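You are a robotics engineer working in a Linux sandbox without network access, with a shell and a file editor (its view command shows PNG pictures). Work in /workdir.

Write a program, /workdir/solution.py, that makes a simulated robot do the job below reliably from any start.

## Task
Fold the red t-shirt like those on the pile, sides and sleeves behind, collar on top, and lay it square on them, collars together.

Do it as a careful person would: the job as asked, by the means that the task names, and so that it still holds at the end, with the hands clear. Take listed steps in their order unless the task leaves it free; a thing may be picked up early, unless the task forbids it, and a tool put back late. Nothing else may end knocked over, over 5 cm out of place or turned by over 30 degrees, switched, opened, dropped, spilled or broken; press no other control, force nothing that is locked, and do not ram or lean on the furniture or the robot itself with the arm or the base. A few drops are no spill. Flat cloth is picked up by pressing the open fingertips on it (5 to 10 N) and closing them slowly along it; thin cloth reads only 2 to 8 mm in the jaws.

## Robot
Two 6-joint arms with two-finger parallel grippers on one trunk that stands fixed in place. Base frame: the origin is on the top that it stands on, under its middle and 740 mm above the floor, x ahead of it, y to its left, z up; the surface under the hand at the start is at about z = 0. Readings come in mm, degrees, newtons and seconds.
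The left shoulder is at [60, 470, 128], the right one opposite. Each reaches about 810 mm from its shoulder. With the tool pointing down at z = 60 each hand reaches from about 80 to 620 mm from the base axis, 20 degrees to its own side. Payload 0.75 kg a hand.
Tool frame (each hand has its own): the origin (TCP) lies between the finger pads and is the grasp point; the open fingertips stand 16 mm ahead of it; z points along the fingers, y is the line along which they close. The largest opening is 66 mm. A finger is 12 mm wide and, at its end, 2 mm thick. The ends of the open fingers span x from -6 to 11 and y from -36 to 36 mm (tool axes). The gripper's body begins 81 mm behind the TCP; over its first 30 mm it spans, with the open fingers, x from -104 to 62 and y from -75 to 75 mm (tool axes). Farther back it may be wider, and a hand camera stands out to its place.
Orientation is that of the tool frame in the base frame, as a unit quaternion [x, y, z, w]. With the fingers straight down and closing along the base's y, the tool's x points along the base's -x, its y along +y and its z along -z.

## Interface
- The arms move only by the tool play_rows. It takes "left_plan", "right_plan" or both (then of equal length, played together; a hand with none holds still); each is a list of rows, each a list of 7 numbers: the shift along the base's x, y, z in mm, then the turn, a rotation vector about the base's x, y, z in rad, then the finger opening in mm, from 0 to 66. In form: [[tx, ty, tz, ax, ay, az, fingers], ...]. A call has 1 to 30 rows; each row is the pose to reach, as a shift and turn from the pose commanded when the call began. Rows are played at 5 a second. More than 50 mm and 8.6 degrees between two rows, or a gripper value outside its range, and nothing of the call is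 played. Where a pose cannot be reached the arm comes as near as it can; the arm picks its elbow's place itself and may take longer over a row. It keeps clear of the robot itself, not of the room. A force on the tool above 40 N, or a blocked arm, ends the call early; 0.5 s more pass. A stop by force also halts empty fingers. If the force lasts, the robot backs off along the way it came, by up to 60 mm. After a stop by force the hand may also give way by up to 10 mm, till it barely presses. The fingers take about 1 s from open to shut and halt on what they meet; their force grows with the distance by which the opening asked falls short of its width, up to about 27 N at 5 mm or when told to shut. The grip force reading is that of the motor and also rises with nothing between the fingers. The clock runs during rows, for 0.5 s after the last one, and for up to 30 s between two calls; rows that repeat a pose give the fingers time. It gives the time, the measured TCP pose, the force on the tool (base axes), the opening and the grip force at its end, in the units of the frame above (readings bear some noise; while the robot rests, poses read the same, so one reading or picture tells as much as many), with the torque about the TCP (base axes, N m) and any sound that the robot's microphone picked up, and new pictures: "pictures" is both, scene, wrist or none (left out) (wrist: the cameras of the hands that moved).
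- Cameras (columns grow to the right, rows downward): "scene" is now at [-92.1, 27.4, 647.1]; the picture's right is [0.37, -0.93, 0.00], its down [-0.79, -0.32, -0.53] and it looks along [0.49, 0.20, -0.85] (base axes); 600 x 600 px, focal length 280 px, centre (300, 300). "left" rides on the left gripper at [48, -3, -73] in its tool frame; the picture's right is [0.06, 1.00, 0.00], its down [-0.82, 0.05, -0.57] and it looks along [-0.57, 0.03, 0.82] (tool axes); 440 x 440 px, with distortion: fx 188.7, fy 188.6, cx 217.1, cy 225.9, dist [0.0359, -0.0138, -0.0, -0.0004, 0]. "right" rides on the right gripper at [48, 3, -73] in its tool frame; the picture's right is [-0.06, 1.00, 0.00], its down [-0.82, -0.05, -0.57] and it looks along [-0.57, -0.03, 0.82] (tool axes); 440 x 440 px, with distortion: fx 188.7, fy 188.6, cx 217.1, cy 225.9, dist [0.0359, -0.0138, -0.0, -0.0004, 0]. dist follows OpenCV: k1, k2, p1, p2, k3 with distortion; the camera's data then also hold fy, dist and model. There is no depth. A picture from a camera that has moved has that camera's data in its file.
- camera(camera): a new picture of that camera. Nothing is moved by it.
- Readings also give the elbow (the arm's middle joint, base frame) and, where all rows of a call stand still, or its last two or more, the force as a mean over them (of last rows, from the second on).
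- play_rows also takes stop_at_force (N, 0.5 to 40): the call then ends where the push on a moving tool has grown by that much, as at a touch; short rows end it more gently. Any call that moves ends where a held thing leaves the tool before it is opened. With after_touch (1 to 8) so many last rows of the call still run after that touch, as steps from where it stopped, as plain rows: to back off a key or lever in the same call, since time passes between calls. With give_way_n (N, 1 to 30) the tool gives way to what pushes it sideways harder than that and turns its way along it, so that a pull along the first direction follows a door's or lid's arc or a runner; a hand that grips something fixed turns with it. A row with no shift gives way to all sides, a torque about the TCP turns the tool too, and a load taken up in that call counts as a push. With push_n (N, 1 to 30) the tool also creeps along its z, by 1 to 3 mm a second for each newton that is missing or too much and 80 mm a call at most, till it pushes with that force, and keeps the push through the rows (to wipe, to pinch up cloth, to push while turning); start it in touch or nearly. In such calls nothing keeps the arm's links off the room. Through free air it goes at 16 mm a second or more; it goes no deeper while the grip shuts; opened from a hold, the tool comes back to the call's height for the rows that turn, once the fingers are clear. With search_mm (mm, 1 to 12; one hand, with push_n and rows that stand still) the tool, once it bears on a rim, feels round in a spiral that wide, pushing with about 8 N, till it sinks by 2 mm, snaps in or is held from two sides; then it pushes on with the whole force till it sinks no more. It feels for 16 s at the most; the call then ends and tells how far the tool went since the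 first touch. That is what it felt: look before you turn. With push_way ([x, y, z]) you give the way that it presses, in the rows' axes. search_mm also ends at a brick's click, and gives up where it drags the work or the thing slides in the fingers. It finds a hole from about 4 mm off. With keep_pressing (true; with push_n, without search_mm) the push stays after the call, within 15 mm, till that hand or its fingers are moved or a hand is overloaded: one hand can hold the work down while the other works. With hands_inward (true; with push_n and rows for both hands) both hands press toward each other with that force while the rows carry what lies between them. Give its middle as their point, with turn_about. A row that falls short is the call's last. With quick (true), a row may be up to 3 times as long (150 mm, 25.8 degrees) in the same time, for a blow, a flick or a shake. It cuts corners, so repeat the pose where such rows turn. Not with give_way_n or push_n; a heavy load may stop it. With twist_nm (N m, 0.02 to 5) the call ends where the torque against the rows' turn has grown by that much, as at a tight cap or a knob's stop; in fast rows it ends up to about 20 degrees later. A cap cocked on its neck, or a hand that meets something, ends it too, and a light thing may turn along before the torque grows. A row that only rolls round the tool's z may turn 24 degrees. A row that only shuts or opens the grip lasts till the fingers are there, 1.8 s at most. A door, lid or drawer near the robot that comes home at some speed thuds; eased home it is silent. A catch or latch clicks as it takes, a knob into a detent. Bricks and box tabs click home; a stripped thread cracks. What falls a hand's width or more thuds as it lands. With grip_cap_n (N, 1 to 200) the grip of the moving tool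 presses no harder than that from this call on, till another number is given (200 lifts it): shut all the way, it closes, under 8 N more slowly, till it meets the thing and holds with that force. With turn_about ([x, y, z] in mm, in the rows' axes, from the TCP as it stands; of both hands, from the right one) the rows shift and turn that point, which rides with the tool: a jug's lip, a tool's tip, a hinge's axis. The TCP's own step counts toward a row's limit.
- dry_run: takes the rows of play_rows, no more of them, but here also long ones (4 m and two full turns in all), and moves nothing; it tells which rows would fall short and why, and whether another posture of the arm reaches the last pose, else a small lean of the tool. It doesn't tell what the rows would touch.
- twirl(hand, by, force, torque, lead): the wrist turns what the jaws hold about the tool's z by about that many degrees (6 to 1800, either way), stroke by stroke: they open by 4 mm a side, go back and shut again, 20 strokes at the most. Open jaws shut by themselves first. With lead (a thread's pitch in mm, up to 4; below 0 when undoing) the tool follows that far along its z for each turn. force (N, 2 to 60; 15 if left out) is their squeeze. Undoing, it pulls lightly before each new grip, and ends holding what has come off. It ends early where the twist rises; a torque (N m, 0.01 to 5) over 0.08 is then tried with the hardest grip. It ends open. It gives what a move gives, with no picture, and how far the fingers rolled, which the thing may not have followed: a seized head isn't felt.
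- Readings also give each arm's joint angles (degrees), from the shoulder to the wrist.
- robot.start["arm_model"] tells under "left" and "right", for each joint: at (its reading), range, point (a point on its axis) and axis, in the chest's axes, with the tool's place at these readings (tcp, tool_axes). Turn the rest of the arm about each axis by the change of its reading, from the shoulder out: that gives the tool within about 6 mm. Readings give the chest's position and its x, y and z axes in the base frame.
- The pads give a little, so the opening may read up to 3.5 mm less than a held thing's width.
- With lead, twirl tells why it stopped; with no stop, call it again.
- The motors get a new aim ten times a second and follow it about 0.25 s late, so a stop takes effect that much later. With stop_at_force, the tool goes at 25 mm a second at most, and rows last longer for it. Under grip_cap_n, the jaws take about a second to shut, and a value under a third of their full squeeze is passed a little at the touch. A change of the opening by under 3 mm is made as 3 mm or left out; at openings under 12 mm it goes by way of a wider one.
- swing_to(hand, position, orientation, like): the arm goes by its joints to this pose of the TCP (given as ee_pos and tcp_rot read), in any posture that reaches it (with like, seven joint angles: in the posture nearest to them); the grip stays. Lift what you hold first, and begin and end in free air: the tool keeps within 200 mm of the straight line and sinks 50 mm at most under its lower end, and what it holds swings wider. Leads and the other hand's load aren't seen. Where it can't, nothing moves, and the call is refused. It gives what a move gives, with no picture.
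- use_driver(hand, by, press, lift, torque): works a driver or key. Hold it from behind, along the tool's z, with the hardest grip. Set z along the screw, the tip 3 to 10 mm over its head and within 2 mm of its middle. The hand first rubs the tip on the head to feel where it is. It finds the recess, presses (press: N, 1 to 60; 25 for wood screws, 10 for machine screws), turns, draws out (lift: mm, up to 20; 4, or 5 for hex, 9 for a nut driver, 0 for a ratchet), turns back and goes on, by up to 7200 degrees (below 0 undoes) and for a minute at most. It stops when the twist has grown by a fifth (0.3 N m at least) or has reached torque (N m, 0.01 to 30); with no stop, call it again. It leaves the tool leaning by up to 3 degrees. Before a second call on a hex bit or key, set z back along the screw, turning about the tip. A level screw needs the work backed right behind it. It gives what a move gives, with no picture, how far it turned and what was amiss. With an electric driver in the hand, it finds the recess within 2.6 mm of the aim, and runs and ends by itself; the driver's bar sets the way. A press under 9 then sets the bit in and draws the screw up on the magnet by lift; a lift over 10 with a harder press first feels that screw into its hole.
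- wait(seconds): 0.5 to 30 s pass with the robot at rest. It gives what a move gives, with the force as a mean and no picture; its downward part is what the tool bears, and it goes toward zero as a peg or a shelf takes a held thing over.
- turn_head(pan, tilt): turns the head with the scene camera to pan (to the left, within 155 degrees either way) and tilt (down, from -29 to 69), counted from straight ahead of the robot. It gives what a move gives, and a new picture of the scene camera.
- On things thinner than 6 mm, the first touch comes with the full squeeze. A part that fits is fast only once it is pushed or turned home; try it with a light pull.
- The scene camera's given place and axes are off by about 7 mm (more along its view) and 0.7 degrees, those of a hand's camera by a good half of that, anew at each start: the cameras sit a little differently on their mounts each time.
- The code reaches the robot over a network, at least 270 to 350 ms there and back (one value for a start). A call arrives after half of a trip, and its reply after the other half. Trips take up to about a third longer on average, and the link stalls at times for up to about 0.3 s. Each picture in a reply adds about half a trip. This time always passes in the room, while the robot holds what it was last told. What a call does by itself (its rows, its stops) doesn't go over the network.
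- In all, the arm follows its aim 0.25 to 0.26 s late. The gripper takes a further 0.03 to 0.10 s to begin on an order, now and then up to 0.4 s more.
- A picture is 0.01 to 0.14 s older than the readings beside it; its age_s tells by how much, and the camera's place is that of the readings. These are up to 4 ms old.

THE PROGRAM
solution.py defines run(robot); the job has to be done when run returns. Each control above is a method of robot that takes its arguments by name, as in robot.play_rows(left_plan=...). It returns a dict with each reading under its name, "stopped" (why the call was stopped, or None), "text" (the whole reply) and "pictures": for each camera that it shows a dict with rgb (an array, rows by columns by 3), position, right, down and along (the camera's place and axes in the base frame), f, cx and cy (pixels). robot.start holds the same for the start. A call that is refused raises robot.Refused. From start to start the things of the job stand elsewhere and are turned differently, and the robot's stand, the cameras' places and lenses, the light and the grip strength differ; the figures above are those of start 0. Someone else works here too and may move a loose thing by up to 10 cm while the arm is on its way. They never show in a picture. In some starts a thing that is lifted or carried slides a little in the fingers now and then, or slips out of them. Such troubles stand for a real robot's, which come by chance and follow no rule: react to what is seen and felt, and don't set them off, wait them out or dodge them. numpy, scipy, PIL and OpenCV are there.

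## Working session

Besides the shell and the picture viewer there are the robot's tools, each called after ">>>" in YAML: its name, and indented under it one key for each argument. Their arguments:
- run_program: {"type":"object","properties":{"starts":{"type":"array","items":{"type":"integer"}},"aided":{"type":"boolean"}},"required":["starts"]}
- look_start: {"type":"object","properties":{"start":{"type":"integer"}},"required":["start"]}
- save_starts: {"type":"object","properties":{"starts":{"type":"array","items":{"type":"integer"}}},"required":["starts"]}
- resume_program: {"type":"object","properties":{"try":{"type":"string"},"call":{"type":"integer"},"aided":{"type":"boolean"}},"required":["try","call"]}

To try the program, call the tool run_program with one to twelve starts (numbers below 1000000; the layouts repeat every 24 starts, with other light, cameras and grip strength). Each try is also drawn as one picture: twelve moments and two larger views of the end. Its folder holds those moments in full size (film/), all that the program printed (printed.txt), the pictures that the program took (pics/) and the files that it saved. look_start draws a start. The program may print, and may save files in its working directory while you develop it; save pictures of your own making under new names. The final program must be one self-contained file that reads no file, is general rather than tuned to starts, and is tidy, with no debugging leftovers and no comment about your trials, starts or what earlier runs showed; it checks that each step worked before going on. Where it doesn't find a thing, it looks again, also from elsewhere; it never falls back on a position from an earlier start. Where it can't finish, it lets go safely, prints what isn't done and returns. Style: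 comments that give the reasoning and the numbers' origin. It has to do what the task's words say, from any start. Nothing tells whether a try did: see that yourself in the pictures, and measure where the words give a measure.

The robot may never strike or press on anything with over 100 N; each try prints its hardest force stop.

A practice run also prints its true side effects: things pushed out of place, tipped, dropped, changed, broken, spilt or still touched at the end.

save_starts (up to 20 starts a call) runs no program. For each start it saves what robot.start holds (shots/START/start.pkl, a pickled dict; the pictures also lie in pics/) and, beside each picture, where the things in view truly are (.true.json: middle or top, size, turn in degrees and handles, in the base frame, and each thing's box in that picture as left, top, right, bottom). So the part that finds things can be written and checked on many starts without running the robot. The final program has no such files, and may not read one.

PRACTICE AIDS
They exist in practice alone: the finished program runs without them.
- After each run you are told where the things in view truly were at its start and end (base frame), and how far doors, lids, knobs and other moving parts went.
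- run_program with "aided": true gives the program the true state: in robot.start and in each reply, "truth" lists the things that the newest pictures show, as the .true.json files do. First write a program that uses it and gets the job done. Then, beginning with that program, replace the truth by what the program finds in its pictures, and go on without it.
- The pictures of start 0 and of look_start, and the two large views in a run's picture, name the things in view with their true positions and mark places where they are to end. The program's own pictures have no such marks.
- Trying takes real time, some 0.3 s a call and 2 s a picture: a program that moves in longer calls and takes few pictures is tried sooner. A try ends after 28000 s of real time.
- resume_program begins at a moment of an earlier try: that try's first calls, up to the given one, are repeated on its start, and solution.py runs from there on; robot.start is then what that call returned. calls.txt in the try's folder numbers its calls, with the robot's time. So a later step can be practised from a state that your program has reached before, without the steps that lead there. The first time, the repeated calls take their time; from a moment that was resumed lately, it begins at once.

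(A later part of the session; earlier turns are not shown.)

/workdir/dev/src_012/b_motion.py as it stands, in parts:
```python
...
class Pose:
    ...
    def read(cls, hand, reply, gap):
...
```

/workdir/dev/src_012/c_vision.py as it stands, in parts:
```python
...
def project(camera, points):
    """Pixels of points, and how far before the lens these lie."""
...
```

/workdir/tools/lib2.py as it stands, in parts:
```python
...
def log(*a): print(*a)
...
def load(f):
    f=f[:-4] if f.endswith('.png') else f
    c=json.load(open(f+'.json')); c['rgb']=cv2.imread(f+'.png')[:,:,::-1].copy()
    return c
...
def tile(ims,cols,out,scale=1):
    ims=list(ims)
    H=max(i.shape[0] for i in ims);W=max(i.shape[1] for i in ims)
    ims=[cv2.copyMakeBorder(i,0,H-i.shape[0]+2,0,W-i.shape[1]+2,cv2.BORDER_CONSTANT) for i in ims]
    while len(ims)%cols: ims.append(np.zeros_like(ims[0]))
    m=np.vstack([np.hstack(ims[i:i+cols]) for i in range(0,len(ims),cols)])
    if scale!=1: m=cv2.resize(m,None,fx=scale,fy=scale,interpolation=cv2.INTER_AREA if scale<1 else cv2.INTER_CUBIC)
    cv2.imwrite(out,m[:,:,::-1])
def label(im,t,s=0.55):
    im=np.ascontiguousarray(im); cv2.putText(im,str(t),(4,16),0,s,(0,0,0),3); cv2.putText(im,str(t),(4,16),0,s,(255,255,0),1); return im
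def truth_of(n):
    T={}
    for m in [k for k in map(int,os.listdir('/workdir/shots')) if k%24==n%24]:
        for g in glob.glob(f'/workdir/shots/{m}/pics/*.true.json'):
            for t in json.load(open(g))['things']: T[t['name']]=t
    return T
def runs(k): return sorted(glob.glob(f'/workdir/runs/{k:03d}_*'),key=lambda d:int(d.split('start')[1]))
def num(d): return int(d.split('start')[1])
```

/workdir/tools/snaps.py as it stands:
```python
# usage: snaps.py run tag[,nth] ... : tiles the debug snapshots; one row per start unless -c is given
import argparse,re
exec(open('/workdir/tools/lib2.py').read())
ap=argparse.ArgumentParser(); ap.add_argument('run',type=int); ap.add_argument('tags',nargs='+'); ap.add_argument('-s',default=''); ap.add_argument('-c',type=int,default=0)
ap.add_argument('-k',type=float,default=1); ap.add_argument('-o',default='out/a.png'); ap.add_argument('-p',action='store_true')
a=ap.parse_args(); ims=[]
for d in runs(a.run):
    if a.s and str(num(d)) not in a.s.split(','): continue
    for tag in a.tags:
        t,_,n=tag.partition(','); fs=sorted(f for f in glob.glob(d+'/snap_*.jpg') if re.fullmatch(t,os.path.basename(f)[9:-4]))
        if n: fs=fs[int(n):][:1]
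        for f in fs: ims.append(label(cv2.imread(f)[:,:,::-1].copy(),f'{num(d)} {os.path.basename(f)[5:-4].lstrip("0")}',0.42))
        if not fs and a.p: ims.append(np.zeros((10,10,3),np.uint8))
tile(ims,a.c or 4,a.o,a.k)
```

View /workdir/out/a.png

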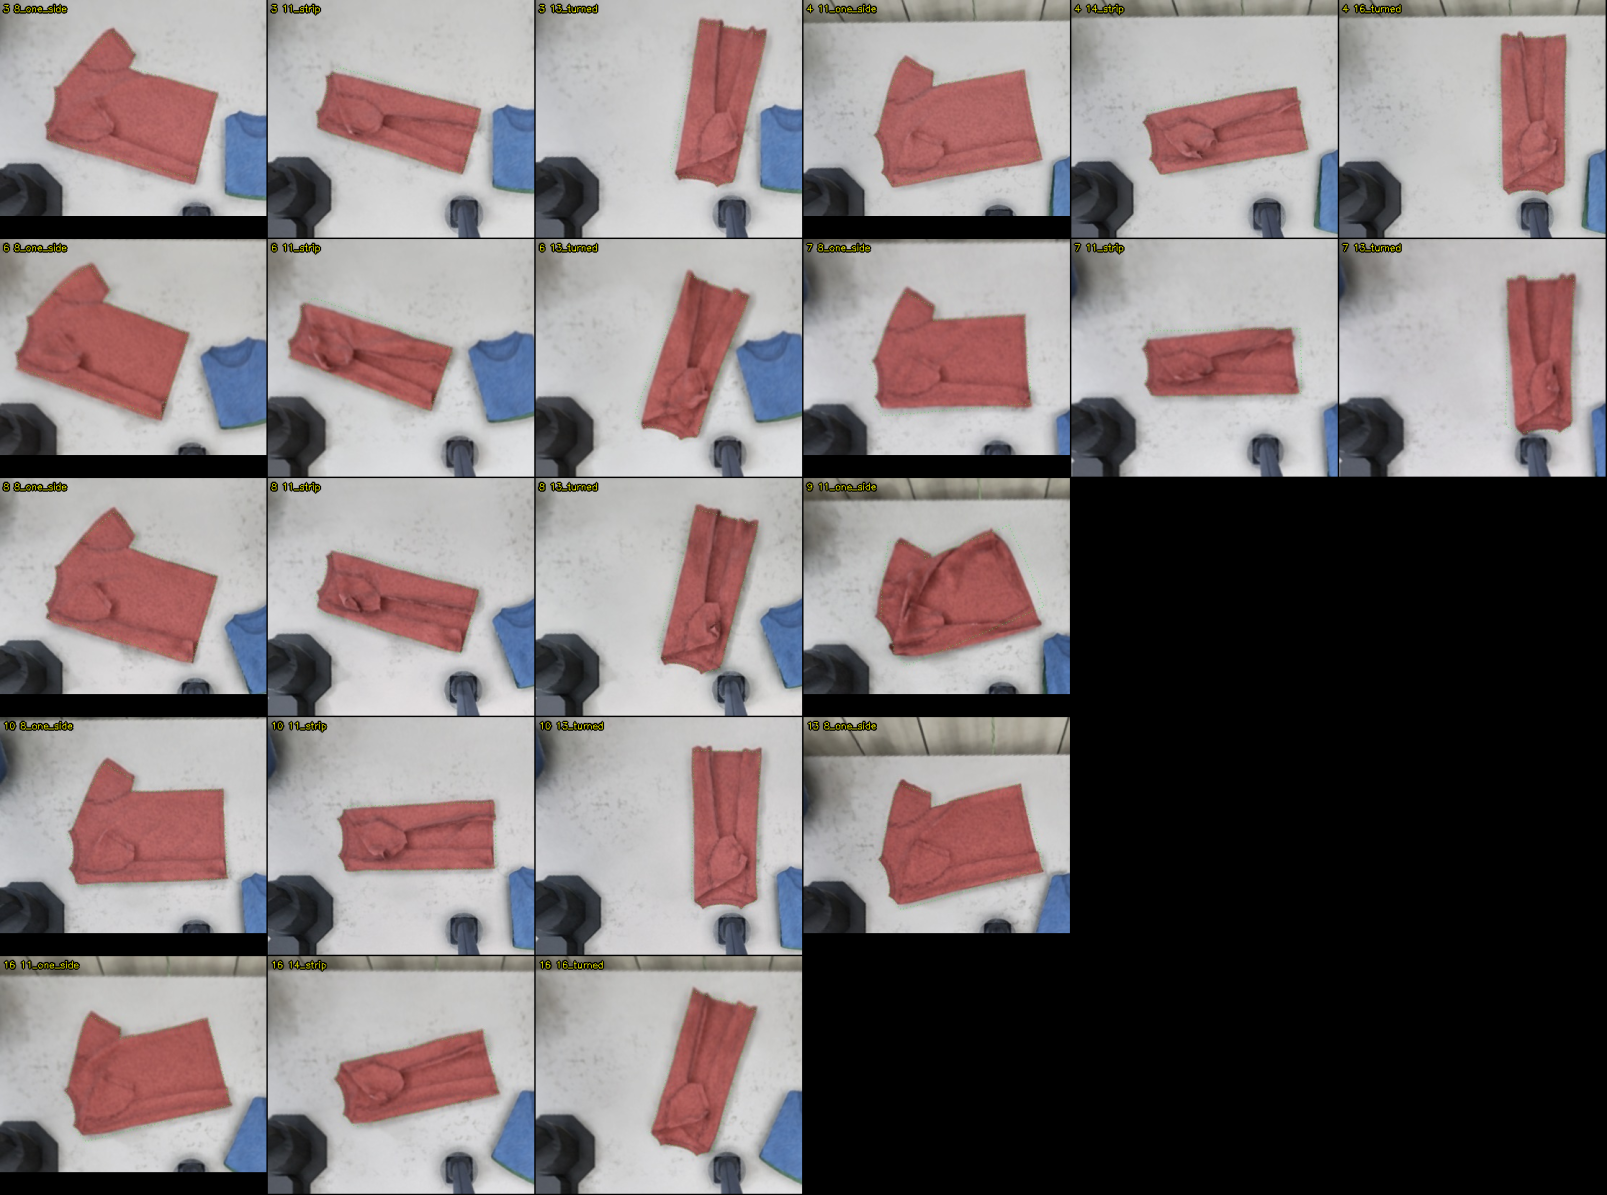

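View /workdir/out/b.png

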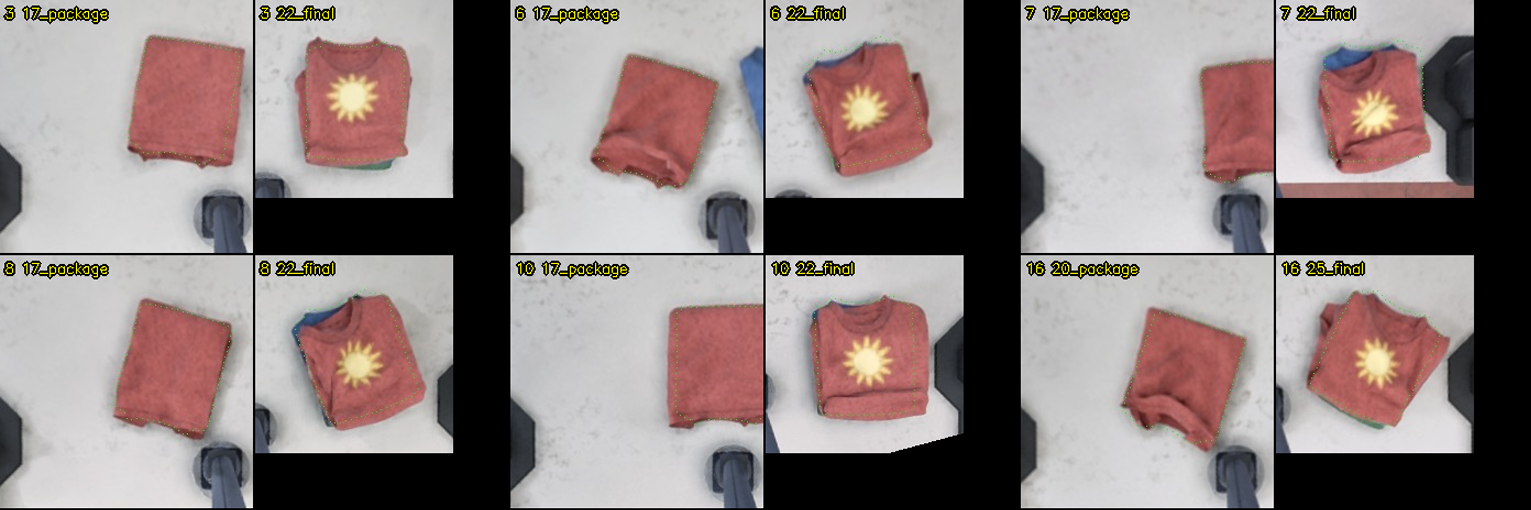

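```bash
cd /workdir && python3 - <<'E'
exec(open('tools/lib2.py').read())
ims=[]
for s in (3,6,10,16):
    d=f'runs/012_start{s}'
    fs=sorted(glob.glob(d+'/pics/*.png'))
    last=[f for f in fs if 'scene' in f][-3:]
    w=[f for f in fs if 'scene' not in f][-2:]
    print([os.path.basename(f) for f in last+w])
    for f in last:
        c=load(f); im=c['rgb']
        T=truth_of(s); 
        p=project(c,np.array([[{3:182,6:215,10:70,16:100}[s],{3:-163,6:-131,10:-214,16:-205}[s],100.]]))[0][0]
        im=cv2.getRectSubPix(im,(200,200),(float(p[0]),float(p[1])))
        ims.append(label(cv2.resize(im,(380,380),interpolation=cv2.INTER_CUBIC),f'{s} '+os.path.basename(f)))
    ims.append(label(cv2.resize(load(w[0])['rgb'],(380,380)),os.path.basename(w[0])))
tile(ims,4,'out/a.png')
E
for s in 3 6 7 10 16; do echo "== $s"; grep -E ' (pinch|pinched|halved|lifted|over|placed) ' runs/012_start$s/log.txt | tail -12 | cut -c1-190 | sed 's/real [0-9]*//; s/\[\[.*//'; done
```

```text
['060_scene.png', '061_scene.png', '066_scene.png', '061_left.png', '061_right.png']
['061_scene.png', '062_scene.png', '066_scene.png', '062_left.png', '062_right.png']
['061_scene.png', '062_scene.png', '067_scene.png', '062_left.png', '062_right.png']
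['069_scene.png', '070_scene.png', '074_scene.png', '070_left.png', '070_right.png']
== 3
127.0 #37 pinch left [532.  59.] closing -12 yaw -102 [ -7. -34.] guess [-11.  -1.] shift [-5.  3.]
131.1 #38 pinched  l [534.  55.  13.] F[ 8. -4. 10.] w2.5/33.2
131.1 #39 pinch right [503. -76.] closing -12 yaw 72 [2. 7.] guess [-8.  3.] shift [ 6. -5.]
136.2 #40 pinched  r [505. -71.   6.] F[-4. -3. 10.] w3.1/32.9
142.1 #42 halved  l [161. 145.  30.] F[1. 8. 0.] w2.3/33.1 r [132.   1.  31.] F[ -1. -13.  -1.] w2.9/33.0 
149.1 #45 pinch left [320. 111.] closing -10 yaw 68 [0. 0.] guess [-8. -1.] shift [-6.  7.]
157.3 #46 pinched  l [324. 114.   9.] F[-0. -1.  9.] w7.4/17.9
157.3 #47 pinch right [301. -20.] closing -10 yaw 80 [ 4. 21.] guess [-8.  3.] shift [-6.  5.]
162.0 #48 pinched  r [302. -15.  11.] F[-1.  1.  9.] w5.9/33.3
167.2 #49 lifted  l [306. -95. 274.] F[-7. 16. -9.] w6.8/16.1 r [ 308. -230.  278.] F[ 9. 10.  6.] w5.6/33.1 
169.4 #50 over  l [285. -97. 262.] F[-6. 13. -8.] w6.8/16.1 r [ 281. -236.  260.] F[ 9. 11.  8.] w5.6/33.4 
175.7 #52 placed  l [ 89. -92.  62.] F[ 2. 19. -1.] w6.7/15.7 r [  85. -231.   61.] F[-1.  2.  6.] w5.4/33.1 
== 6
132.6 #37 pinch left [481. 101.] closing -21 yaw 69 [0. 0.] guess [ -8. -11.] shift [4. 1.]
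136.8 #38 pinched  l [488. 108.   5.] F[-7.  5.  8.] w3.0/28.4
136.8 #39 pinch right [441. -27.] closing -21 yaw 69 [ 7. 20.] guess [  3. -14.] shift [  7. -18.]
141.0 #40 pinched  r [438. -20.   1.] F[-4. -1.  8.] w3.2/28.4
147.0 #42 halved  l [133. 239.  37.] F[ 0. -1.  6.] w2.9/28.1 r [ 83. 102.  33.] F[  2. -21.  -1.] w2.9/27.9 
154.4 #45 pinch left [285. 169.] closing -17 yaw -107 [ -4. -13.] guess [-2. -9.] shift [ -2. -11.]
158.8 #46 pinched  l [286. 166.  11.] F[-1.  1. 10.] w8.2/24.7
158.8 #47 pinch right [247.  48.] closing -17 yaw 73 [10. 33.] guess [  8. -10.] shift [  2. -16.]
163.4 #48 pinched  r [246.  48.   7.] F[-1. -2. 10.] w5.8/27.4
168.8 #49 lifted  l [312. -27. 276.] F[ -8.  14. -10.] w8.0/23.9 r [ 341. -154.  276.] F[-9. -5. -8.] w5.5/28.5 
170.9 #50 over  l [291. -33. 257.] F[-1.  1. -1.] w8.0/23.8 r [ 327. -160.  253.] F[10. 11.  5.] w5.5/27.3 
176.6 #52 placed  l [105. -83.  63.] F[  2. -10.   3.] w7.7/22.7 r [ 135. -209.   64.] F[-2.  5.  6.] w5.3/28.1 
== 7
124.4 #37 pinch left [477.  47.] closing -1 yaw -91 [-0. -7.] guess [-6. -3.] shift [ 0. -3.]
129.0 #38 pinched  l [479.  42.   6.] F[ 8. -9. 10.] w3.4/28.1
129.0 #39 pinch right [486. -87.] closing -1 yaw 89 [ 0. 35.] guess [ 0. -6.] shift [ 12. -10.]
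133.4 #40 pinched  r [490. -84.  12.] F[-5. -2. 10.] w3.6/28.2
139.2 #42 halved  l [111.  53.  34.] F[-0.  0.  3.] w3.2/28.2 r [109. -86.  31.] F[ 1. -6.  1.] w3.4/28.5 
151.0 #45 pinch left [266.  50.] closing 4 yaw -86 [  1. -14.] guess [-5. -3.] shift [-7. -5.]
155.4 #46 pinched  l [265.  46.  11.] F[-3.  5.  7.] w8.2/23.1
155.4 #47 pinch right [278. -75.] closing 4 yaw 94 [-2. 35.] guess [-1. -3.] shift [ 5. -9.]
160.2 #48 pinched  r [282. -74.  14.] F[ 0. -1.  9.] w7.0/18.7
165.1 #49 lifted  l [ 158. -168.  272.] F[ -3.  18. -10.] w8.0/23.1 r [ 163. -297.  280.] F[3. 8. 5.] w6.8/17.6 
167.3 #50 over  l [ 129. -173.  257.] F[-2. 11. -7.] w8.0/22.1 r [ 137. -303.  257.] F[2. 7. 5.] w6.8/17.4 
172.9 #52 placed  l [ -64. -186.   68.] F[ 0. -4.  6.] w7.6/22.4 r [ -57. -313.   63.] F[ 2. -1.  4.] w6.6/17.4 
== 10
123.5 #37 pinch left [504.  81.] closing -1 yaw -79 [ 10. -19.] guess [3. 4.] shift [5. 6.]
128.4 #38 pinched  l [505.  78.   8.] F[-10.   6.   7.] w2.3/26.5
128.4 #39 pinch right [494. -59.] closing -1 yaw 77 [ 5. 20.] guess [4. 5.] shift [14.  3.]
132.8 #40 pinched  r [497. -55.   3.] F[-10.  -6.   8.] w3.4/26.7
138.8 #42 halved  l [123.  94.  32.] F[2. 9. 1.] w2.2/26.9 r [123. -57.  27.] F[ 2. 10. -4.] w3.2/27.0 
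147.2 #45 pinch left [291.  86.] closing 0 yaw -90 [ 0. -7.] guess [1. 5.] shift [3. 3.]
151.7 #46 pinched  l [292.  82.   9.] F[-2.  2.  9.] w7.4/23.6
151.7 #47 pinch right [296. -51.] closing 0 yaw 90 [-0. 35.] guess [6. 8.] shift [2. 4.]
155.9 #48 pinched  r [291. -48.   8.] F[-1. -0. 10.] w6.8/27.2
160.8 #49 lifted  l [ 191. -145.  272.] F[ -5.  20. -10.] w7.2/23.1 r [ 201. -284.  281.] F[4. 8. 3.] w6.5/27.0 
163.0 #50 over  l [ 168. -148.  256.] F[ -4.  22. -11.] w7.2/23.7 r [ 174. -289.  257.] F[5. 5. 6.] w6.5/27.0 
168.9 #52 placed  l [ -26. -155.   60.] F[ 2. 19. -1.] w7.0/22.5 r [ -21. -292.   63.] F[2. 1. 2.] w6.1/26.9 
== 16
137.4 #43 pinch left [485.  84.] closing -17 yaw 61 [15. 16.] guess [-2. -5.] shift [16. 11.]
141.9 #44 pinched  l [496.  90.   8.] F[ 1. -3. 10.] w2.5/33.0
141.9 #45 pinch right [451. -43.] closing -17 yaw 73 [10. 34.] guess [  1. -16.] shift [ 15. -26.]
146.1 #46 pinched  r [456. -42.   8.] F[-5. -2.  8.] w3.6/32.7
152.5 #48 halved  l [132. 197.  40.] F[ 1. -1.  4.] w2.5/32.9 r [90. 57. 24.] F[ 0. 18. -1.] w3.5/33.1 
160.2 #51 pinch left [287. 144.] closing -18 yaw 72 [0. 0.] guess [ 6. -3.] shift [6. 3.]
164.5 #52 pinched  l [289. 145.   7.] F[ 0.  0. 11.] w4.1/33.0
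164.5 #53 pinch right [245.  17.] closing -18 yaw 72 [ 6. 20.] guess [-2. -8.] shift [  2. -16.]
168.8 #54 pinched  r [248.  15.   6.] F[-0. -0. 10.] w5.7/33.0
174.8 #55 lifted  l [ 234. -193.  272.] F[-2.  2.  0.] w3.6/32.6 r [ 175. -317.  285.] F[4. 9. 5.] w5.6/32.7 
177.0 #56 over  l [ 211. -182.  248.] F[-3.  7. -9.] w3.6/32.8 r [ 149. -313.  256.] F[4. 7. 6.] w5.6/32.8 
182.4 #58 placed  l [ 42. -88.  73.] F[ 2. 20. -4.] w3.6/32.4 r [ -25. -223.   61.] F[ 6. -6.  2.] w5.5/33.0 
```

View /workdir/out/a.png

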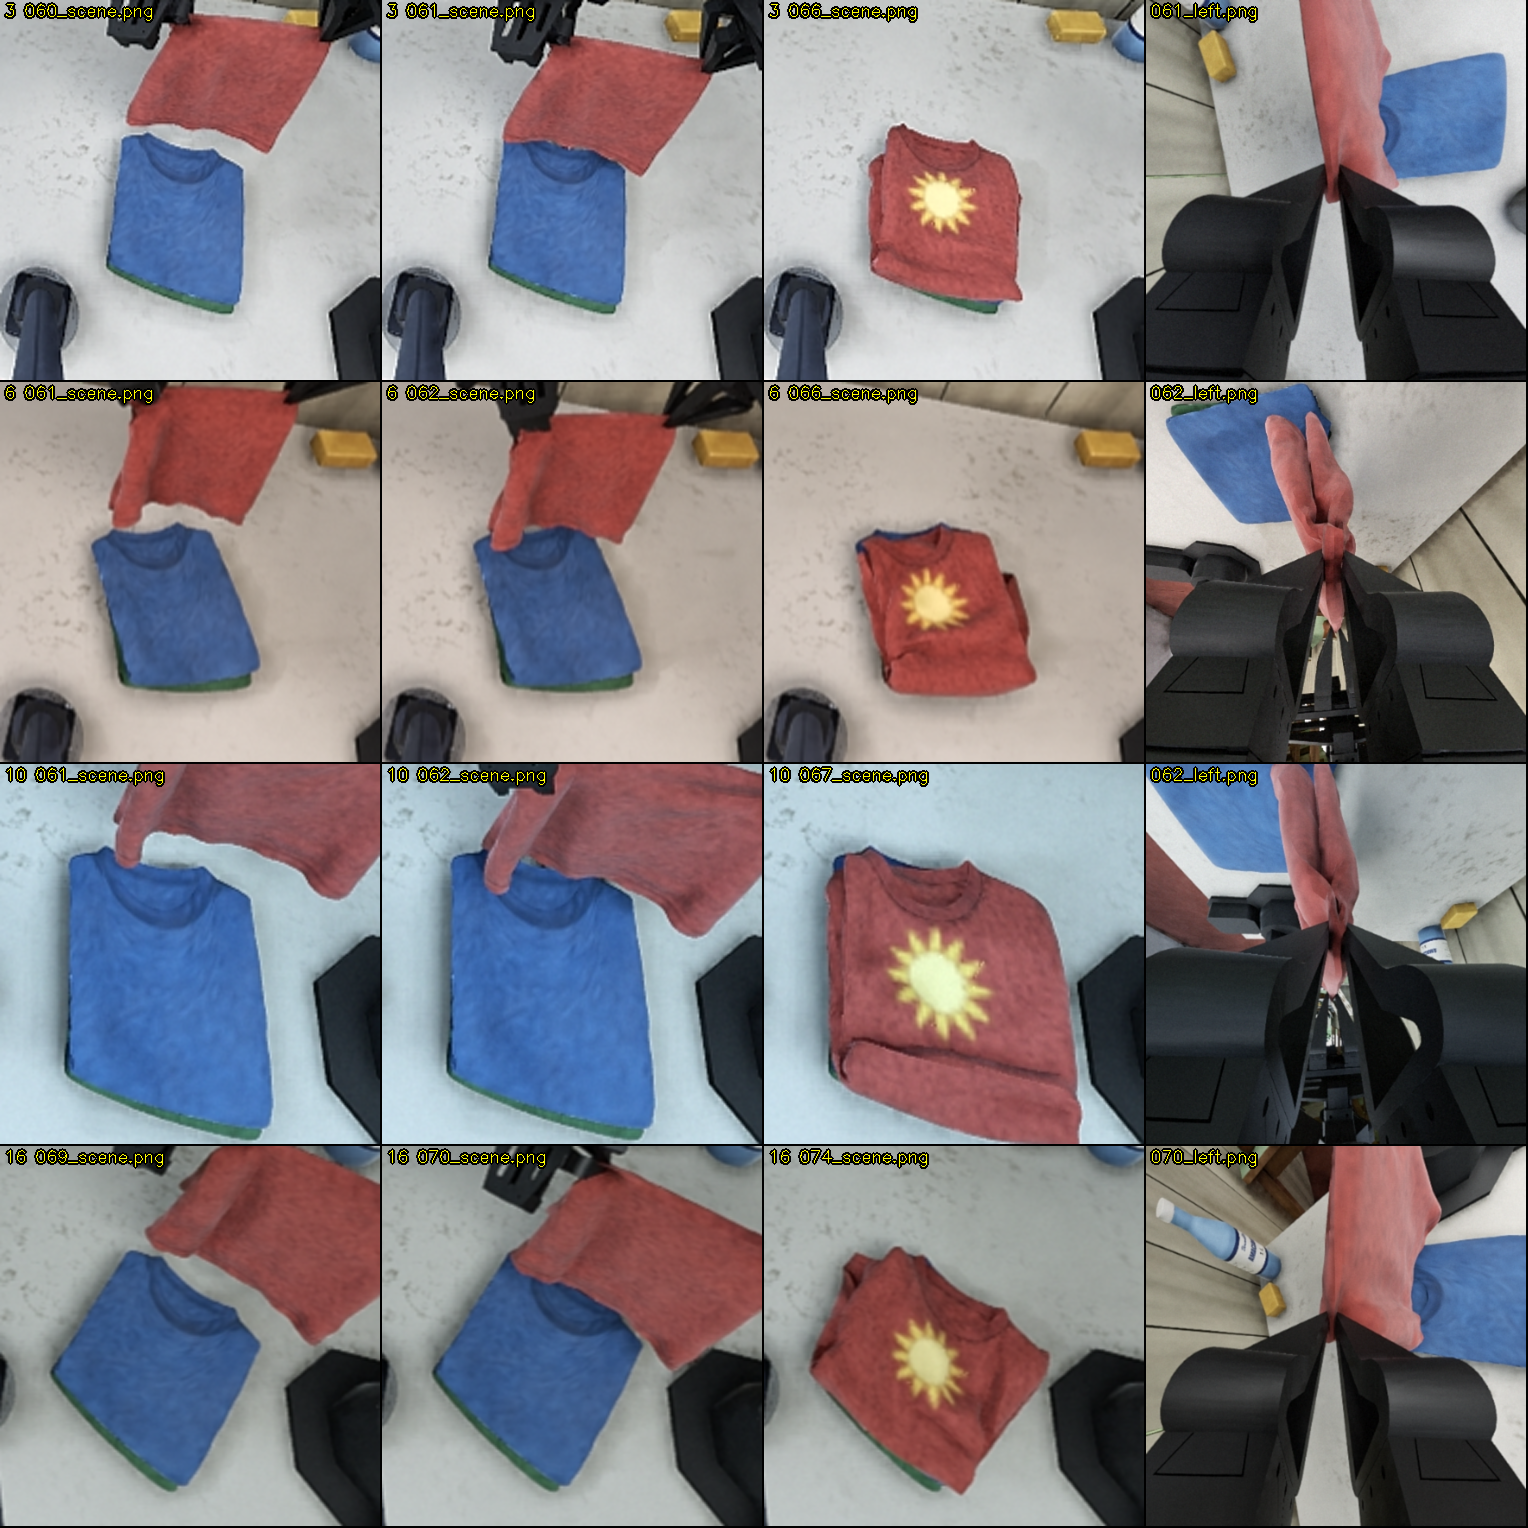

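```bash
cd /workdir && for s in 0 17 1 9 13; do echo "== $s"; grep -vE ' (pinched|layout|table) ' runs/012_start$s/log.txt | sed 's/real [0-9]*//; s/\[\[.*//; s/ F\[[^]]*\]//g; s/guess \[[^]]*\]//; s/  */ /g' | cut -c1-125 | grep -vE ' pinch ' ; done; python3 tools/snaps.py 12 'trail|hem|top|one_side' -s 0,17,1,9 -c 8 -k 0.56
```

```text
== 0
 0.0 #0 {'trail_heading': 15, 'press_gap': 0, 'fold_gap': 56}
 18.5 #6 trailed l [269. 463. 126.] w2.2/26.9 
 36.5 #10 away 435 l [463. 383. 81.] w2.2/27.2 r [467. -57. 87.] w3.5/11.6 
 36.5 #10 hem [193. 149.] 2 2.8
 56.4 #15 toward 425 l [204. 348. 52.] w2.2/27.0 r [212. -83. 95.] w4.0/8.1 
 56.4 #15 top [422. 267.] -132 1 2.0
 78.0 #22 SETBACK the fingers shut on nothing
 98.3 #28 trailed l [272. 461. 126.] w2.2/27.4 
116.1 #32 away 435 l [462. 386. 78.] w2.2/27.0 r [469. -57. 88.] w3.2/11.2 
116.1 #32 hem [301. 213.] -21 5.8
116.1 #32 top [361. 307.] -49 -1 1.2
131.9 #37 away 435 l [464. 383. 76.] w2.2/27.4 r [465. -54. 91.] w2.2/26.7 
131.9 #37 hem [207. 149.] 3 2.7
147.8 #42 toward 425 l [202. 348. 56.] w2.2/27.3 r [214. -84. 91.] w3.2/26.9 
147.8 #42 top [369. 288.] -122 1 2.2
147.8 #42 SETBACK the shirt lies the wrong way up
== 17
 0.0 #0 {'trail_heading': 35, 'press_gap': 36, 'fold_gap': 44}
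 16.6 #5 trailed l [282. 488. 126.] w2.4/20.6 
 21.8 #7 stopped stopped in row 5 (right hand): the force on the tool passed its limit at 40 N (the readings are from after t
 35.5 #12 away 428 l [498. 414. 78.] w2.4/20.8 r [498. -21. 93.] w2.4/19.7 
 35.5 #12 hem [204. 208.] -3 1.1
 55.8 #17 toward 425 l [205. 346. 52.] w2.4/20.4 r [210. -84. 89.] w2.4/6.6 
 55.8 #17 top [439. 268.] -140 1 3.4
 55.8 #17 SETBACK the collar did not come to lie open
 75.6 #22 trailed l [282. 482. 127.] w3.1/21.4 
 94.0 #26 away 435 l [499. 417. 79.] w3.1/20.4 r [501. -25. 85.] w2.8/8.3 
 94.0 #26 hem [576. 241.] 179 5.4
 94.0 #26 top [339. 329.] -44 -1 1.2
114.2 #31 away 435 l [497. 417. 75.] w3.1/21.1 r [497. -24. 88.] w3.8/3.6 
114.2 #31 hem [253. 190.] 0 1.5
134.0 #36 toward 425 l [204. 348. 53.] w3.1/20.8 r [210. -83. 93.] w3.8/5.8 
134.0 #36 top [407. 276.] -129 1 1.5
134.0 #36 SETBACK the shirt lies the wrong way up
== 1
 0.0 #0 {'trail_heading': -10, 'press_gap': 36, 'fold_gap': 56}
 17.4 #5 trailed l [282. 496. 129.] w2.5/27.3 
 31.8 #9 away 435 l [455. 361. 77.] w2.5/27.6 r [453. -84. 86.] w3.4/25.7 
 31.8 #9 hem [208. 105.] 5 2.6
 52.1 #14 toward 425 l [205. 346. 54.] w2.5/27.2 r [212. -80. 91.] w2.0/6.0 
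 52.1 #14 top [424. 289.] -133 1 1.3
 69.7 #18 hung 393 l [538. 285. 379.] w3.8/10.3 r [ 530. -108. 397.] w2.0/5.6 
 75.7 #20 laid 396 l [240. 389. 10.] w3.6/9.3 r [121. 12. 12.] w2.0/5.5 
 79.9 #22 one_side [317. 409.] -107 from [349. 390.] -108 6.2 [81. 77. 73. 67. 63.]
 79.9 #22 SETBACK the first side did not fold
102.3 #28 trailed l [272. 500. 130.] w2.7/14.6 
120.7 #32 away 412 l [460. 345. 79.] w2.7/15.0 r [457. -75. 87.] w3.1/7.9 
120.7 #32 hem [455. -83.] 75 5.6
120.7 #32 top [290. -22.] 46 1 2.8
138.7 #39 SETBACK the fingers shut on nothing
== 9
 0.0 #0 {'trail_heading': -10, 'press_gap': 36, 'fold_gap': 44}
 17.5 #5 trailed l [280. 479. 129.] w2.2/26.8 
 32.3 #9 away 435 l [461. 354. 85.] w2.2/27.0 r [461. -90. 85.] w3.5/27.0 
 32.3 #9 hem [534. 53.] -176 5.4
 32.3 #9 top [304. 252.] -37 -1 1.8
 47.5 #14 away 435 l [463. 354. 82.] w2.2/27.6 r [459. -89. 83.] w2.4/27.2 
 47.5 #14 hem [203. 114.] 3 1.9
 67.2 #19 toward 425 l [170. 309. 48.] w2.2/27.3 r [ 168. -118. 94.] w3.1/3.3 
 67.2 #19 top [392. 214.] -138 1 1.4
 80.9 #23 hung 385 l [494. 349. 385.] w2.9/27.4 r [488. -35. 391.] w2.9/2.6 
 86.4 #25 laid 399 l [137. 293. 10.] w2.9/27.1 r [208. -99. 13.] w2.2/26.9 
 90.8 #27 one_side [175. 310.] -67 from [228. 344.] -80 7.1 [ 79. 96. 111. 124. 133.]
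 90.8 #27 SETBACK the first side did not fold
== 13
 0.0 #0 {'trail_heading': 15, 'press_gap': 36, 'fold_gap': 56}
 17.4 #5 trailed l [262. 471. 131.] w2.3/31.0 
 31.0 #9 away 435 l [447. 351. 86.] w2.3/31.4 r [443. -85. 93.] w4.3/30.5 
 31.0 #9 hem [228. 78.] 7 1.3
 50.3 #14 toward 425 l [132. 291. 49.] w2.3/30.3 r [ 127. -143. 103.] w4.0/7.9 
 50.3 #14 top [342. 199.] -135 1 1.5
 63.8 #18 hung 389 l [449. 345. 387.] w2.0/31.0 r [443. -45. 393.] w4.0/7.8 
 69.4 #20 laid 398 l [112. 287. 11.] w1.7/30.7 r [ 180. -105. 12.] w4.0/7.6 
 70.7 #21 stopped stopped in row 1 (left hand): the force on the tool passed its limit at 51 N (the readings are from after t
 73.4 #22 one_side [166. 319.] -74 from [204. 336.] -80 3.2 [79. 82. 86. 90. 95.]
 93.0 #27 stopped stopped in row 11 (left hand): the held thing left the tool; the commanded pose is now the measured one ['s
 93.0 #27 SETBACK the hands were held up
```

View /workdir/out/a.png

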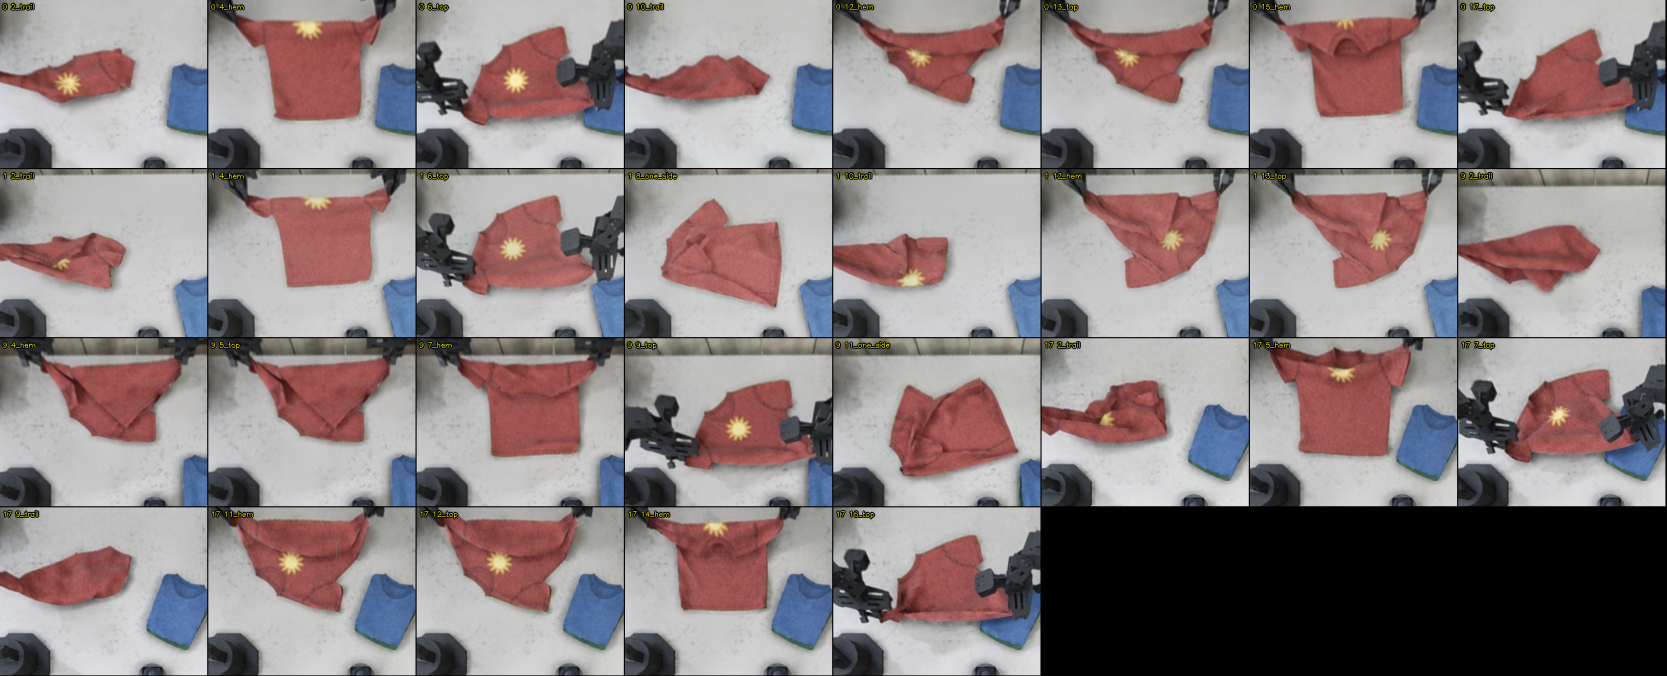

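```bash
cd /workdir && grep -E '^ (5[6-9]|6|7)[0-9.]* ' runs/012_start0/log.txt | sed 's/real [0-9]*//; s/\[\[.*//; s/  */ /g' | cut -c1-170; tail -5 runs/012_start1/log.txt | sed 's/real [0-9]*//; s/\[\[.*//; s/  */ /g' | cut -c1-170; grep -A3 -E '^--- (21|27) ' runs/012_start13/texts.txt | cut -c1-420; grep -E 'pinch' runs/012_start13/log.txt | tail -4 | cut -c1-170;  grep -A2 -E '^--- 7 ' runs/012_start17/texts.txt | cut -c1-420; python3 - <<'E'
exec(open('tools/lib2.py').read())
import re
ims=[];ims2=[]
for d in runs(12):
    fs=sorted(glob.glob(d+'/snap_*.jpg')); names=[os.path.basename(f)[9:-4] for f in fs]
    for i in range(len(fs)-3):
        if names[i:i+4]==['hem','pinchr','top','pinchl']:
            cr=[l for l in open(d+'/log.txt') if ' one_side [' in l]
            c=cr[0].split('[')[-1][:-2] if cr else ''
            ims.append(label(cv2.imread(fs[i+3])[:,:,::-1].copy(),f'{num(d)} {c[:4]}',0.45)); ims2.append(label(cv2.imread(fs[i+1])[:,:,::-1].copy(),f'{num(d)} {c[-4:]}',0.45)); break
tile(ims+ims2,len(ims),'out/a.png',1.35)
E
```

```text
 56.4 #15 toward 425 l [204. 348. 52.] F[ 4. -4. 1.] w2.2/27.0 r [212. -83. 95.] F[2. 3. 3.] w4.0/8.1 
 56.4 #15 top [422. 267.] -132 1 2.0
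 61.7 #17 pinch left [467. 167.] closing 138 yaw -132 [0. 0.] guess [ 5. 16.] shift [ 5. 18.]
 69.8 #18 pinched l [469. 166. -0.] F[ 6. -5. 10.] w0.0/0.7
 71.9 #20 pinch left [467. 167.] closing 138 yaw -132 [0. 0.] guess [ 5. 17.] shift [ 5. 15.]
 76.0 #21 pinched l [472. 165. 3.] F[ 1. -0. 4.] w0.0/21.3
 78.0 #22 SETBACK the fingers shut on nothing
125.9 #34 pinch right [214. 220.] closing -44 yaw 46 [24. 25.] guess [ 4. -30.] shift [ 2. -38.]
129.7 #35 pinched r [218. 220. -1.] F[ 1. 6. 10.] w0.0/24.8
131.9 #37 pinch right [214. 220.] closing -44 yaw 46 [24. 25.] guess [ 2. -35.] shift [ -2. -41.]
136.1 #38 pinched r [213. 220. 9.] F[-0. 4. 5.] w0.0/25.8
138.7 #39 SETBACK the fingers shut on nothing
--- 21 play_rows
left joints allow a turn about the tool's z of: [130.0, -130.0]
right joints allow a turn about the tool's z of: [160.0, -190.0]
stops so far: 1, the hardest at 51 N
--
--- 27 play_rows
left joints allow a turn about the tool's z of: [220.0, -130.0]
right joints allow a turn about the tool's z of: [220.0, -120.0]
stops so far: 1, the hardest at 51 N
 76.6 #23 pinch right [417. -47.] closing 16 yaw 136 [ 15. -15.] guess [13.  0.] shift [-3.  0.]
 84.8 #24 pinched real 1195 r [414. -47.   5.] F[ 2.  4. 11.] w3.3/8.4
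 84.8 #25 pinch left [416. 268.] closing 16 yaw -54 [ 17. -23.] guess [ 9. 14.] shift [-17.  10.]
 89.4 #26 pinched real 1257 l [410. 261.   2.] F[-0. -1.  9.] w1.7/31.3
--- 7 play_rows
right joints allow a turn about the tool's z of: [160.0, -190.0]
stops so far: 1, the hardest at 40 N
```

View /workdir/out/a.png

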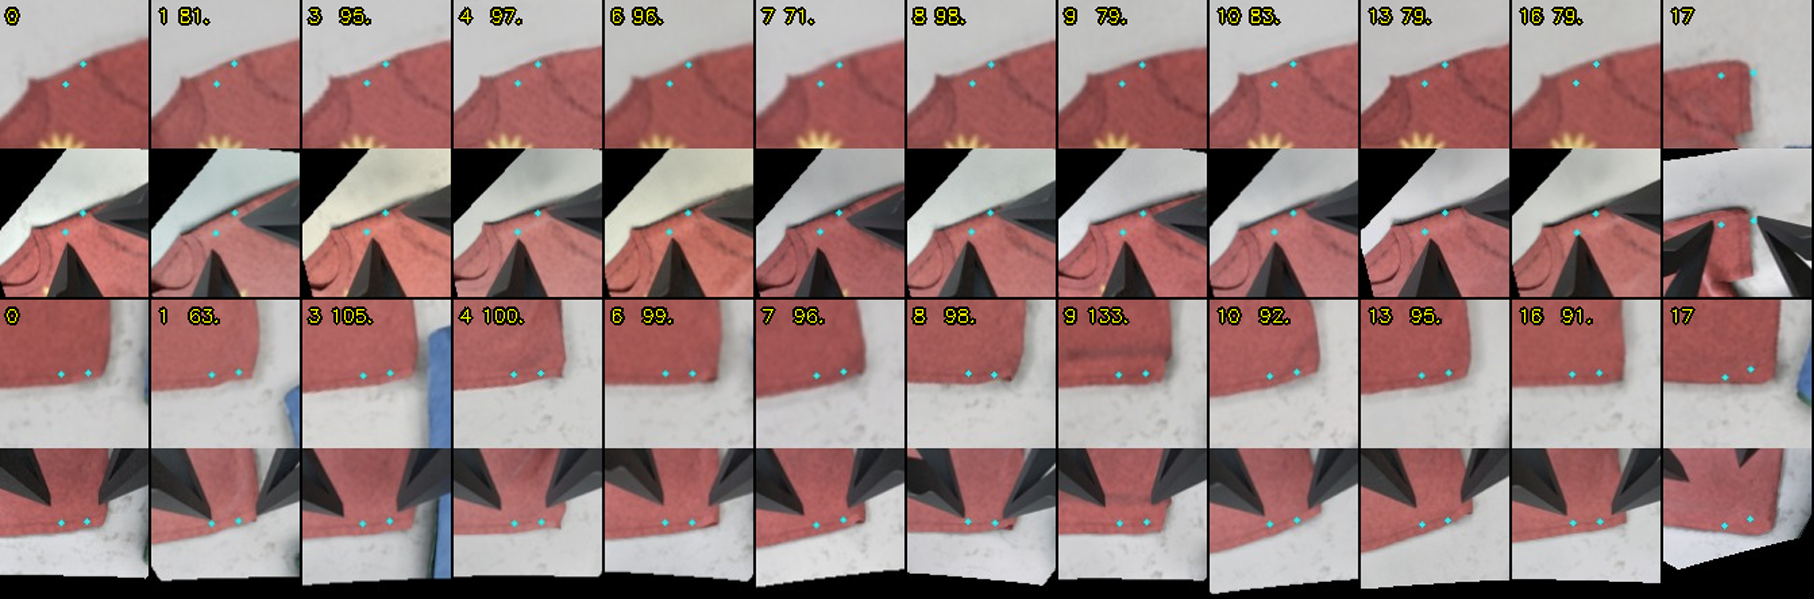

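```bash
cd /workdir && for s in 3 6 8 4 7 10 16 13 9 1; do echo "== $s"; grep -B5 -m1 -E ' one_side \[' runs/012_start$s/log.txt | grep -vE 'stopped|top' | sed 's/real [0-9]*//; s/ F\[[^]]*\]//g; s/guess \[[^]]*\]//; s/  */ /g; s/^ [0-9.]* #[0-9]* //' | cut -c1-175; done
```

```text
== 3
pinch left [459. 168.] closing 135 yaw -135 [0. 0.] shift [-12. -0.]
pinched l [461. 168. 3.] w3.8/10.3
hung 388 l [553. 281. 379.] w3.6/9.8 r [ 549. -107. 394.] w3.1/33.3 [[557, -114, 135], [568, -105, 383], [583, 217, 267], [550, 214, 46]] [540.0, 307.0, 291.0] 401.0
laid 398 l [240. 391. 12.] w3.6/9.4 r [123. 11. 13.] w3.1/32.8 [[356, -62, 4], [143, -3, 18], [329, 286, 16], [523, 234, 8]] [319.0, 393.0, 2.0] 26.0
one_side [325. 400.] -105 from [349. 390.] -108 2.7 [ 95. 97. 97. 100. 105.]
== 6
pinch left [472. 156.] closing 134 yaw -136 [0. 0.] shift [ -8. -11.]
pinched l [473. 156. 3.] w3.7/9.1
hung 382 l [555. 330. 379.] w3.6/8.7 r [549. -52. 392.] w3.9/7.2 [[549, -77, 135], [577, -75, 383], [586, 258, 275], [542, 249, 54]] [544.0, 345.0, 294.0] 402.0
laid 397 l [265. 462. 13.] w3.5/8.9 r [122. 92. 14.] w3.9/7.0 [[362, -1, 8], [154, 66, 22], [348, 361, 12], [536, 282, 1]] [343.0, 453.0, 2.0] 28.0
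one_side [356. 480.] -109 from [374. 454.] -112 2.6 [96. 96. 98. 97. 99.]
== 8
pinch left [468. 163.] closing 135 yaw -135 [0. 0.] shift [-12. -5.]
pinched l [470. 162. 3.] w4.5/8.2
hung 385 l [554. 279. 380.] w3.8/6.2 r [ 550. -106. 395.] w3.6/25.3 [[540, -130, 152], [563, -104, 386], [568, 211, 267], [530, 196, 48]] [547.0, 295.0, 289.0] 407.0
laid 399 l [241. 393. 11.] w3.8/6.5 r [120. 13. 10.] w3.5/24.7 [[338, -65, 2], [150, 4, 17], [321, 295, 5], [518, 230, 5]] [312.0, 388.0, 2.0] 26.0
one_side [325. 401.] -107 from [349. 390.] -108 3.4 [98. 98. 97. 96. 98.]
== 4
pinch left [446. 105.] closing 133 yaw -137 [0. 0.] shift [ 2. -8.]
pinched l [447. 104. 2.] w4.0/6.8
hung 392 l [471. 345. 386.] w3.4/5.9 r [462. -47. 393.] w3.8/8.7 [[465, -71, 148], [479, -52, 363], [492, 268, 267], [464, 253, 50]] [474.0, 358.0, 290.0] 411.0
laid 397 l [112. 285. 10.] w3.4/6.7 r [ 181. -106. 13.] w3.6/8.3 [[422, -75, 2], [231, -102, 9], [252, 239, 14], [455, 257, 1]] [203.0, 318.0, 2.0] 27.0
102.9 #27 one_side [192. 332.] -79 from [204. 336.] -80 2.0 [ 97. 95. 96. 97. 100.]
== 7
pinch left [444. 180.] closing 136 yaw -134 [0. 0.] shift [-7. -2.]
pinched l [446. 179. 3.] w4.2/9.3
hung 387 l [517. 293. 383.] w3.6/8.2 r [512. -94. 396.] w3.6/7.1 [[521, -96, 136], [535, -91, 385], [567, 221, 264], [510, 238, 55]] [518.0, 319.0, 305.0] 403.0
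laid 401 l [169. 313. 11.] w3.6/7.6 r [157. -88. 12.] w3.6/7.1 [[412, -81, 2], [182, -92, 17], [296, 242, 13], [484, 258, 6]] [234.0, 337.0, 2.0] 24.0
one_side [218. 352.] -85 from [270. 339.] -92 3.5 [71. 76. 80. 87. 96.]
== 10
pinch left [457. 164.] closing 135 yaw -135 [0. 0.] shift [3. 4.]
pinched l [460. 163. 2.] w3.2/27.3
hung 388 l [520. 318. 384.] w3.1/27.3 r [516. -70. 397.] w4.1/6.4 [[527, -86, 152], [538, -68, 390], [553, 248, 264], [519, 238, 49]] [522.0, 340.0, 292.0] 413.0
laid 403 l [169. 314. 12.] w3.1/27.4 r [182. -89. 14.] w4.1/6.2 [[428, -79, 2], [220, -87, 19], [296, 249, 11], [497, 252, 1]] [253.0, 339.0, 2.0] 28.0
one_side [240. 352.] -87 from [267. 346.] -88 3.1 [83. 85. 89. 91. 92.]
== 16
pinch left [445. 133.] closing 135 yaw -135 [0. 0.] shift [-3. -5.]
pinched l [445. 132. 2.] w3.1/32.5
hung 390 l [496. 350. 385.] w3.1/33.2 r [486. -39. 393.] w3.1/4.4 [[485, -47, 145], [507, -57, 364], [521, 278, 256], [474, 273, 68]] [493.0, 371.0, 307.0] 403.0
laid 398 l [135. 292. 10.] w3.1/33.0 r [206. -99. 13.] w2.9/3.9 [[440, -52, 2], [249, -102, 16], [283, 251, 16], [452, 281, 5]] [202.0, 326.0, 2.0] 25.0
one_side [189. 348.] -76 from [228. 344.] -80 2.4 [79. 82. 86. 87. 91.]
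== 13
pinch left [382. 97.] closing 135 yaw -135 [0. 0.] shift [ 7. 18.]
pinched l [382. 96. 1.] w2.0/30.9
hung 389 l [449. 345. 387.] w2.0/31.0 r [443. -45. 393.] w4.0/7.8 [[461, -55, 139], [483, -47, 385], [477, 263, 250], [450, 271, 58]] [459.0, 363.0, 305.0] 408.0
laid 398 l [112. 287. 11.] w1.7/30.7 r [ 180. -105. 12.] w4.0/7.6 [[419, -61, 2], [218, -109, 19], [262, 236, 18], [439, 269, 6]] [186.0, 326.0, 2.0] 26.0
one_side [166. 319.] -74 from [204. 336.] -80 3.2 [79. 82. 86. 90. 95.]
== 9
pinch left [428. 110.] closing 132 yaw -138 [0. 0.] shift [-8. -7.]
pinched l [431. 110. 4.] w3.1/26.8
hung 385 l [494. 349. 385.] w2.9/27.4 r [488. -35. 391.] w2.9/2.6 [[503, -40, 134], [519, -20, 364], [509, 299, 281], [471, 278, 46]] [481.0, 381.0, 283.0] 397.0
laid 399 l [137. 293. 10.] w2.9/27.1 r [208. -99. 13.] w2.2/26.9 [[453, -9, 2], [264, -81, 8], [252, 240, 23], [447, 287, 4]] [199.0, 316.0, 2.0] 34.0
one_side [175. 310.] -67 from [228. 344.] -80 7.1 [ 79. 96. 111. 124. 133.]
== 1
pinch left [468. 189.] closing 137 yaw -133 [0. 0.] shift [ 3. -21.]
pinched l [471. 187. 3.] w3.8/10.3
hung 393 l [538. 285. 379.] w3.8/10.3 r [ 530. -108. 397.] w2.0/5.6 [[595, -89, 149], [541, -120, 357], [571, 202, 256], [527, 185, 45]] [544.0, 289.0, 283.0] 411.0
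laid 396 l [240. 389. 10.] w3.6/9.3 r [121. 12. 12.] w2.0/5.5 [[383, -29, 12], [176, -6, 6], [348, 279, 18], [522, 218, 3]] [328.0, 382.0, 2.0] 30.0
one_side [317. 409.] -107 from [349. 390.] -108 6.2 [81. 77. 73. 67. 63.]
```

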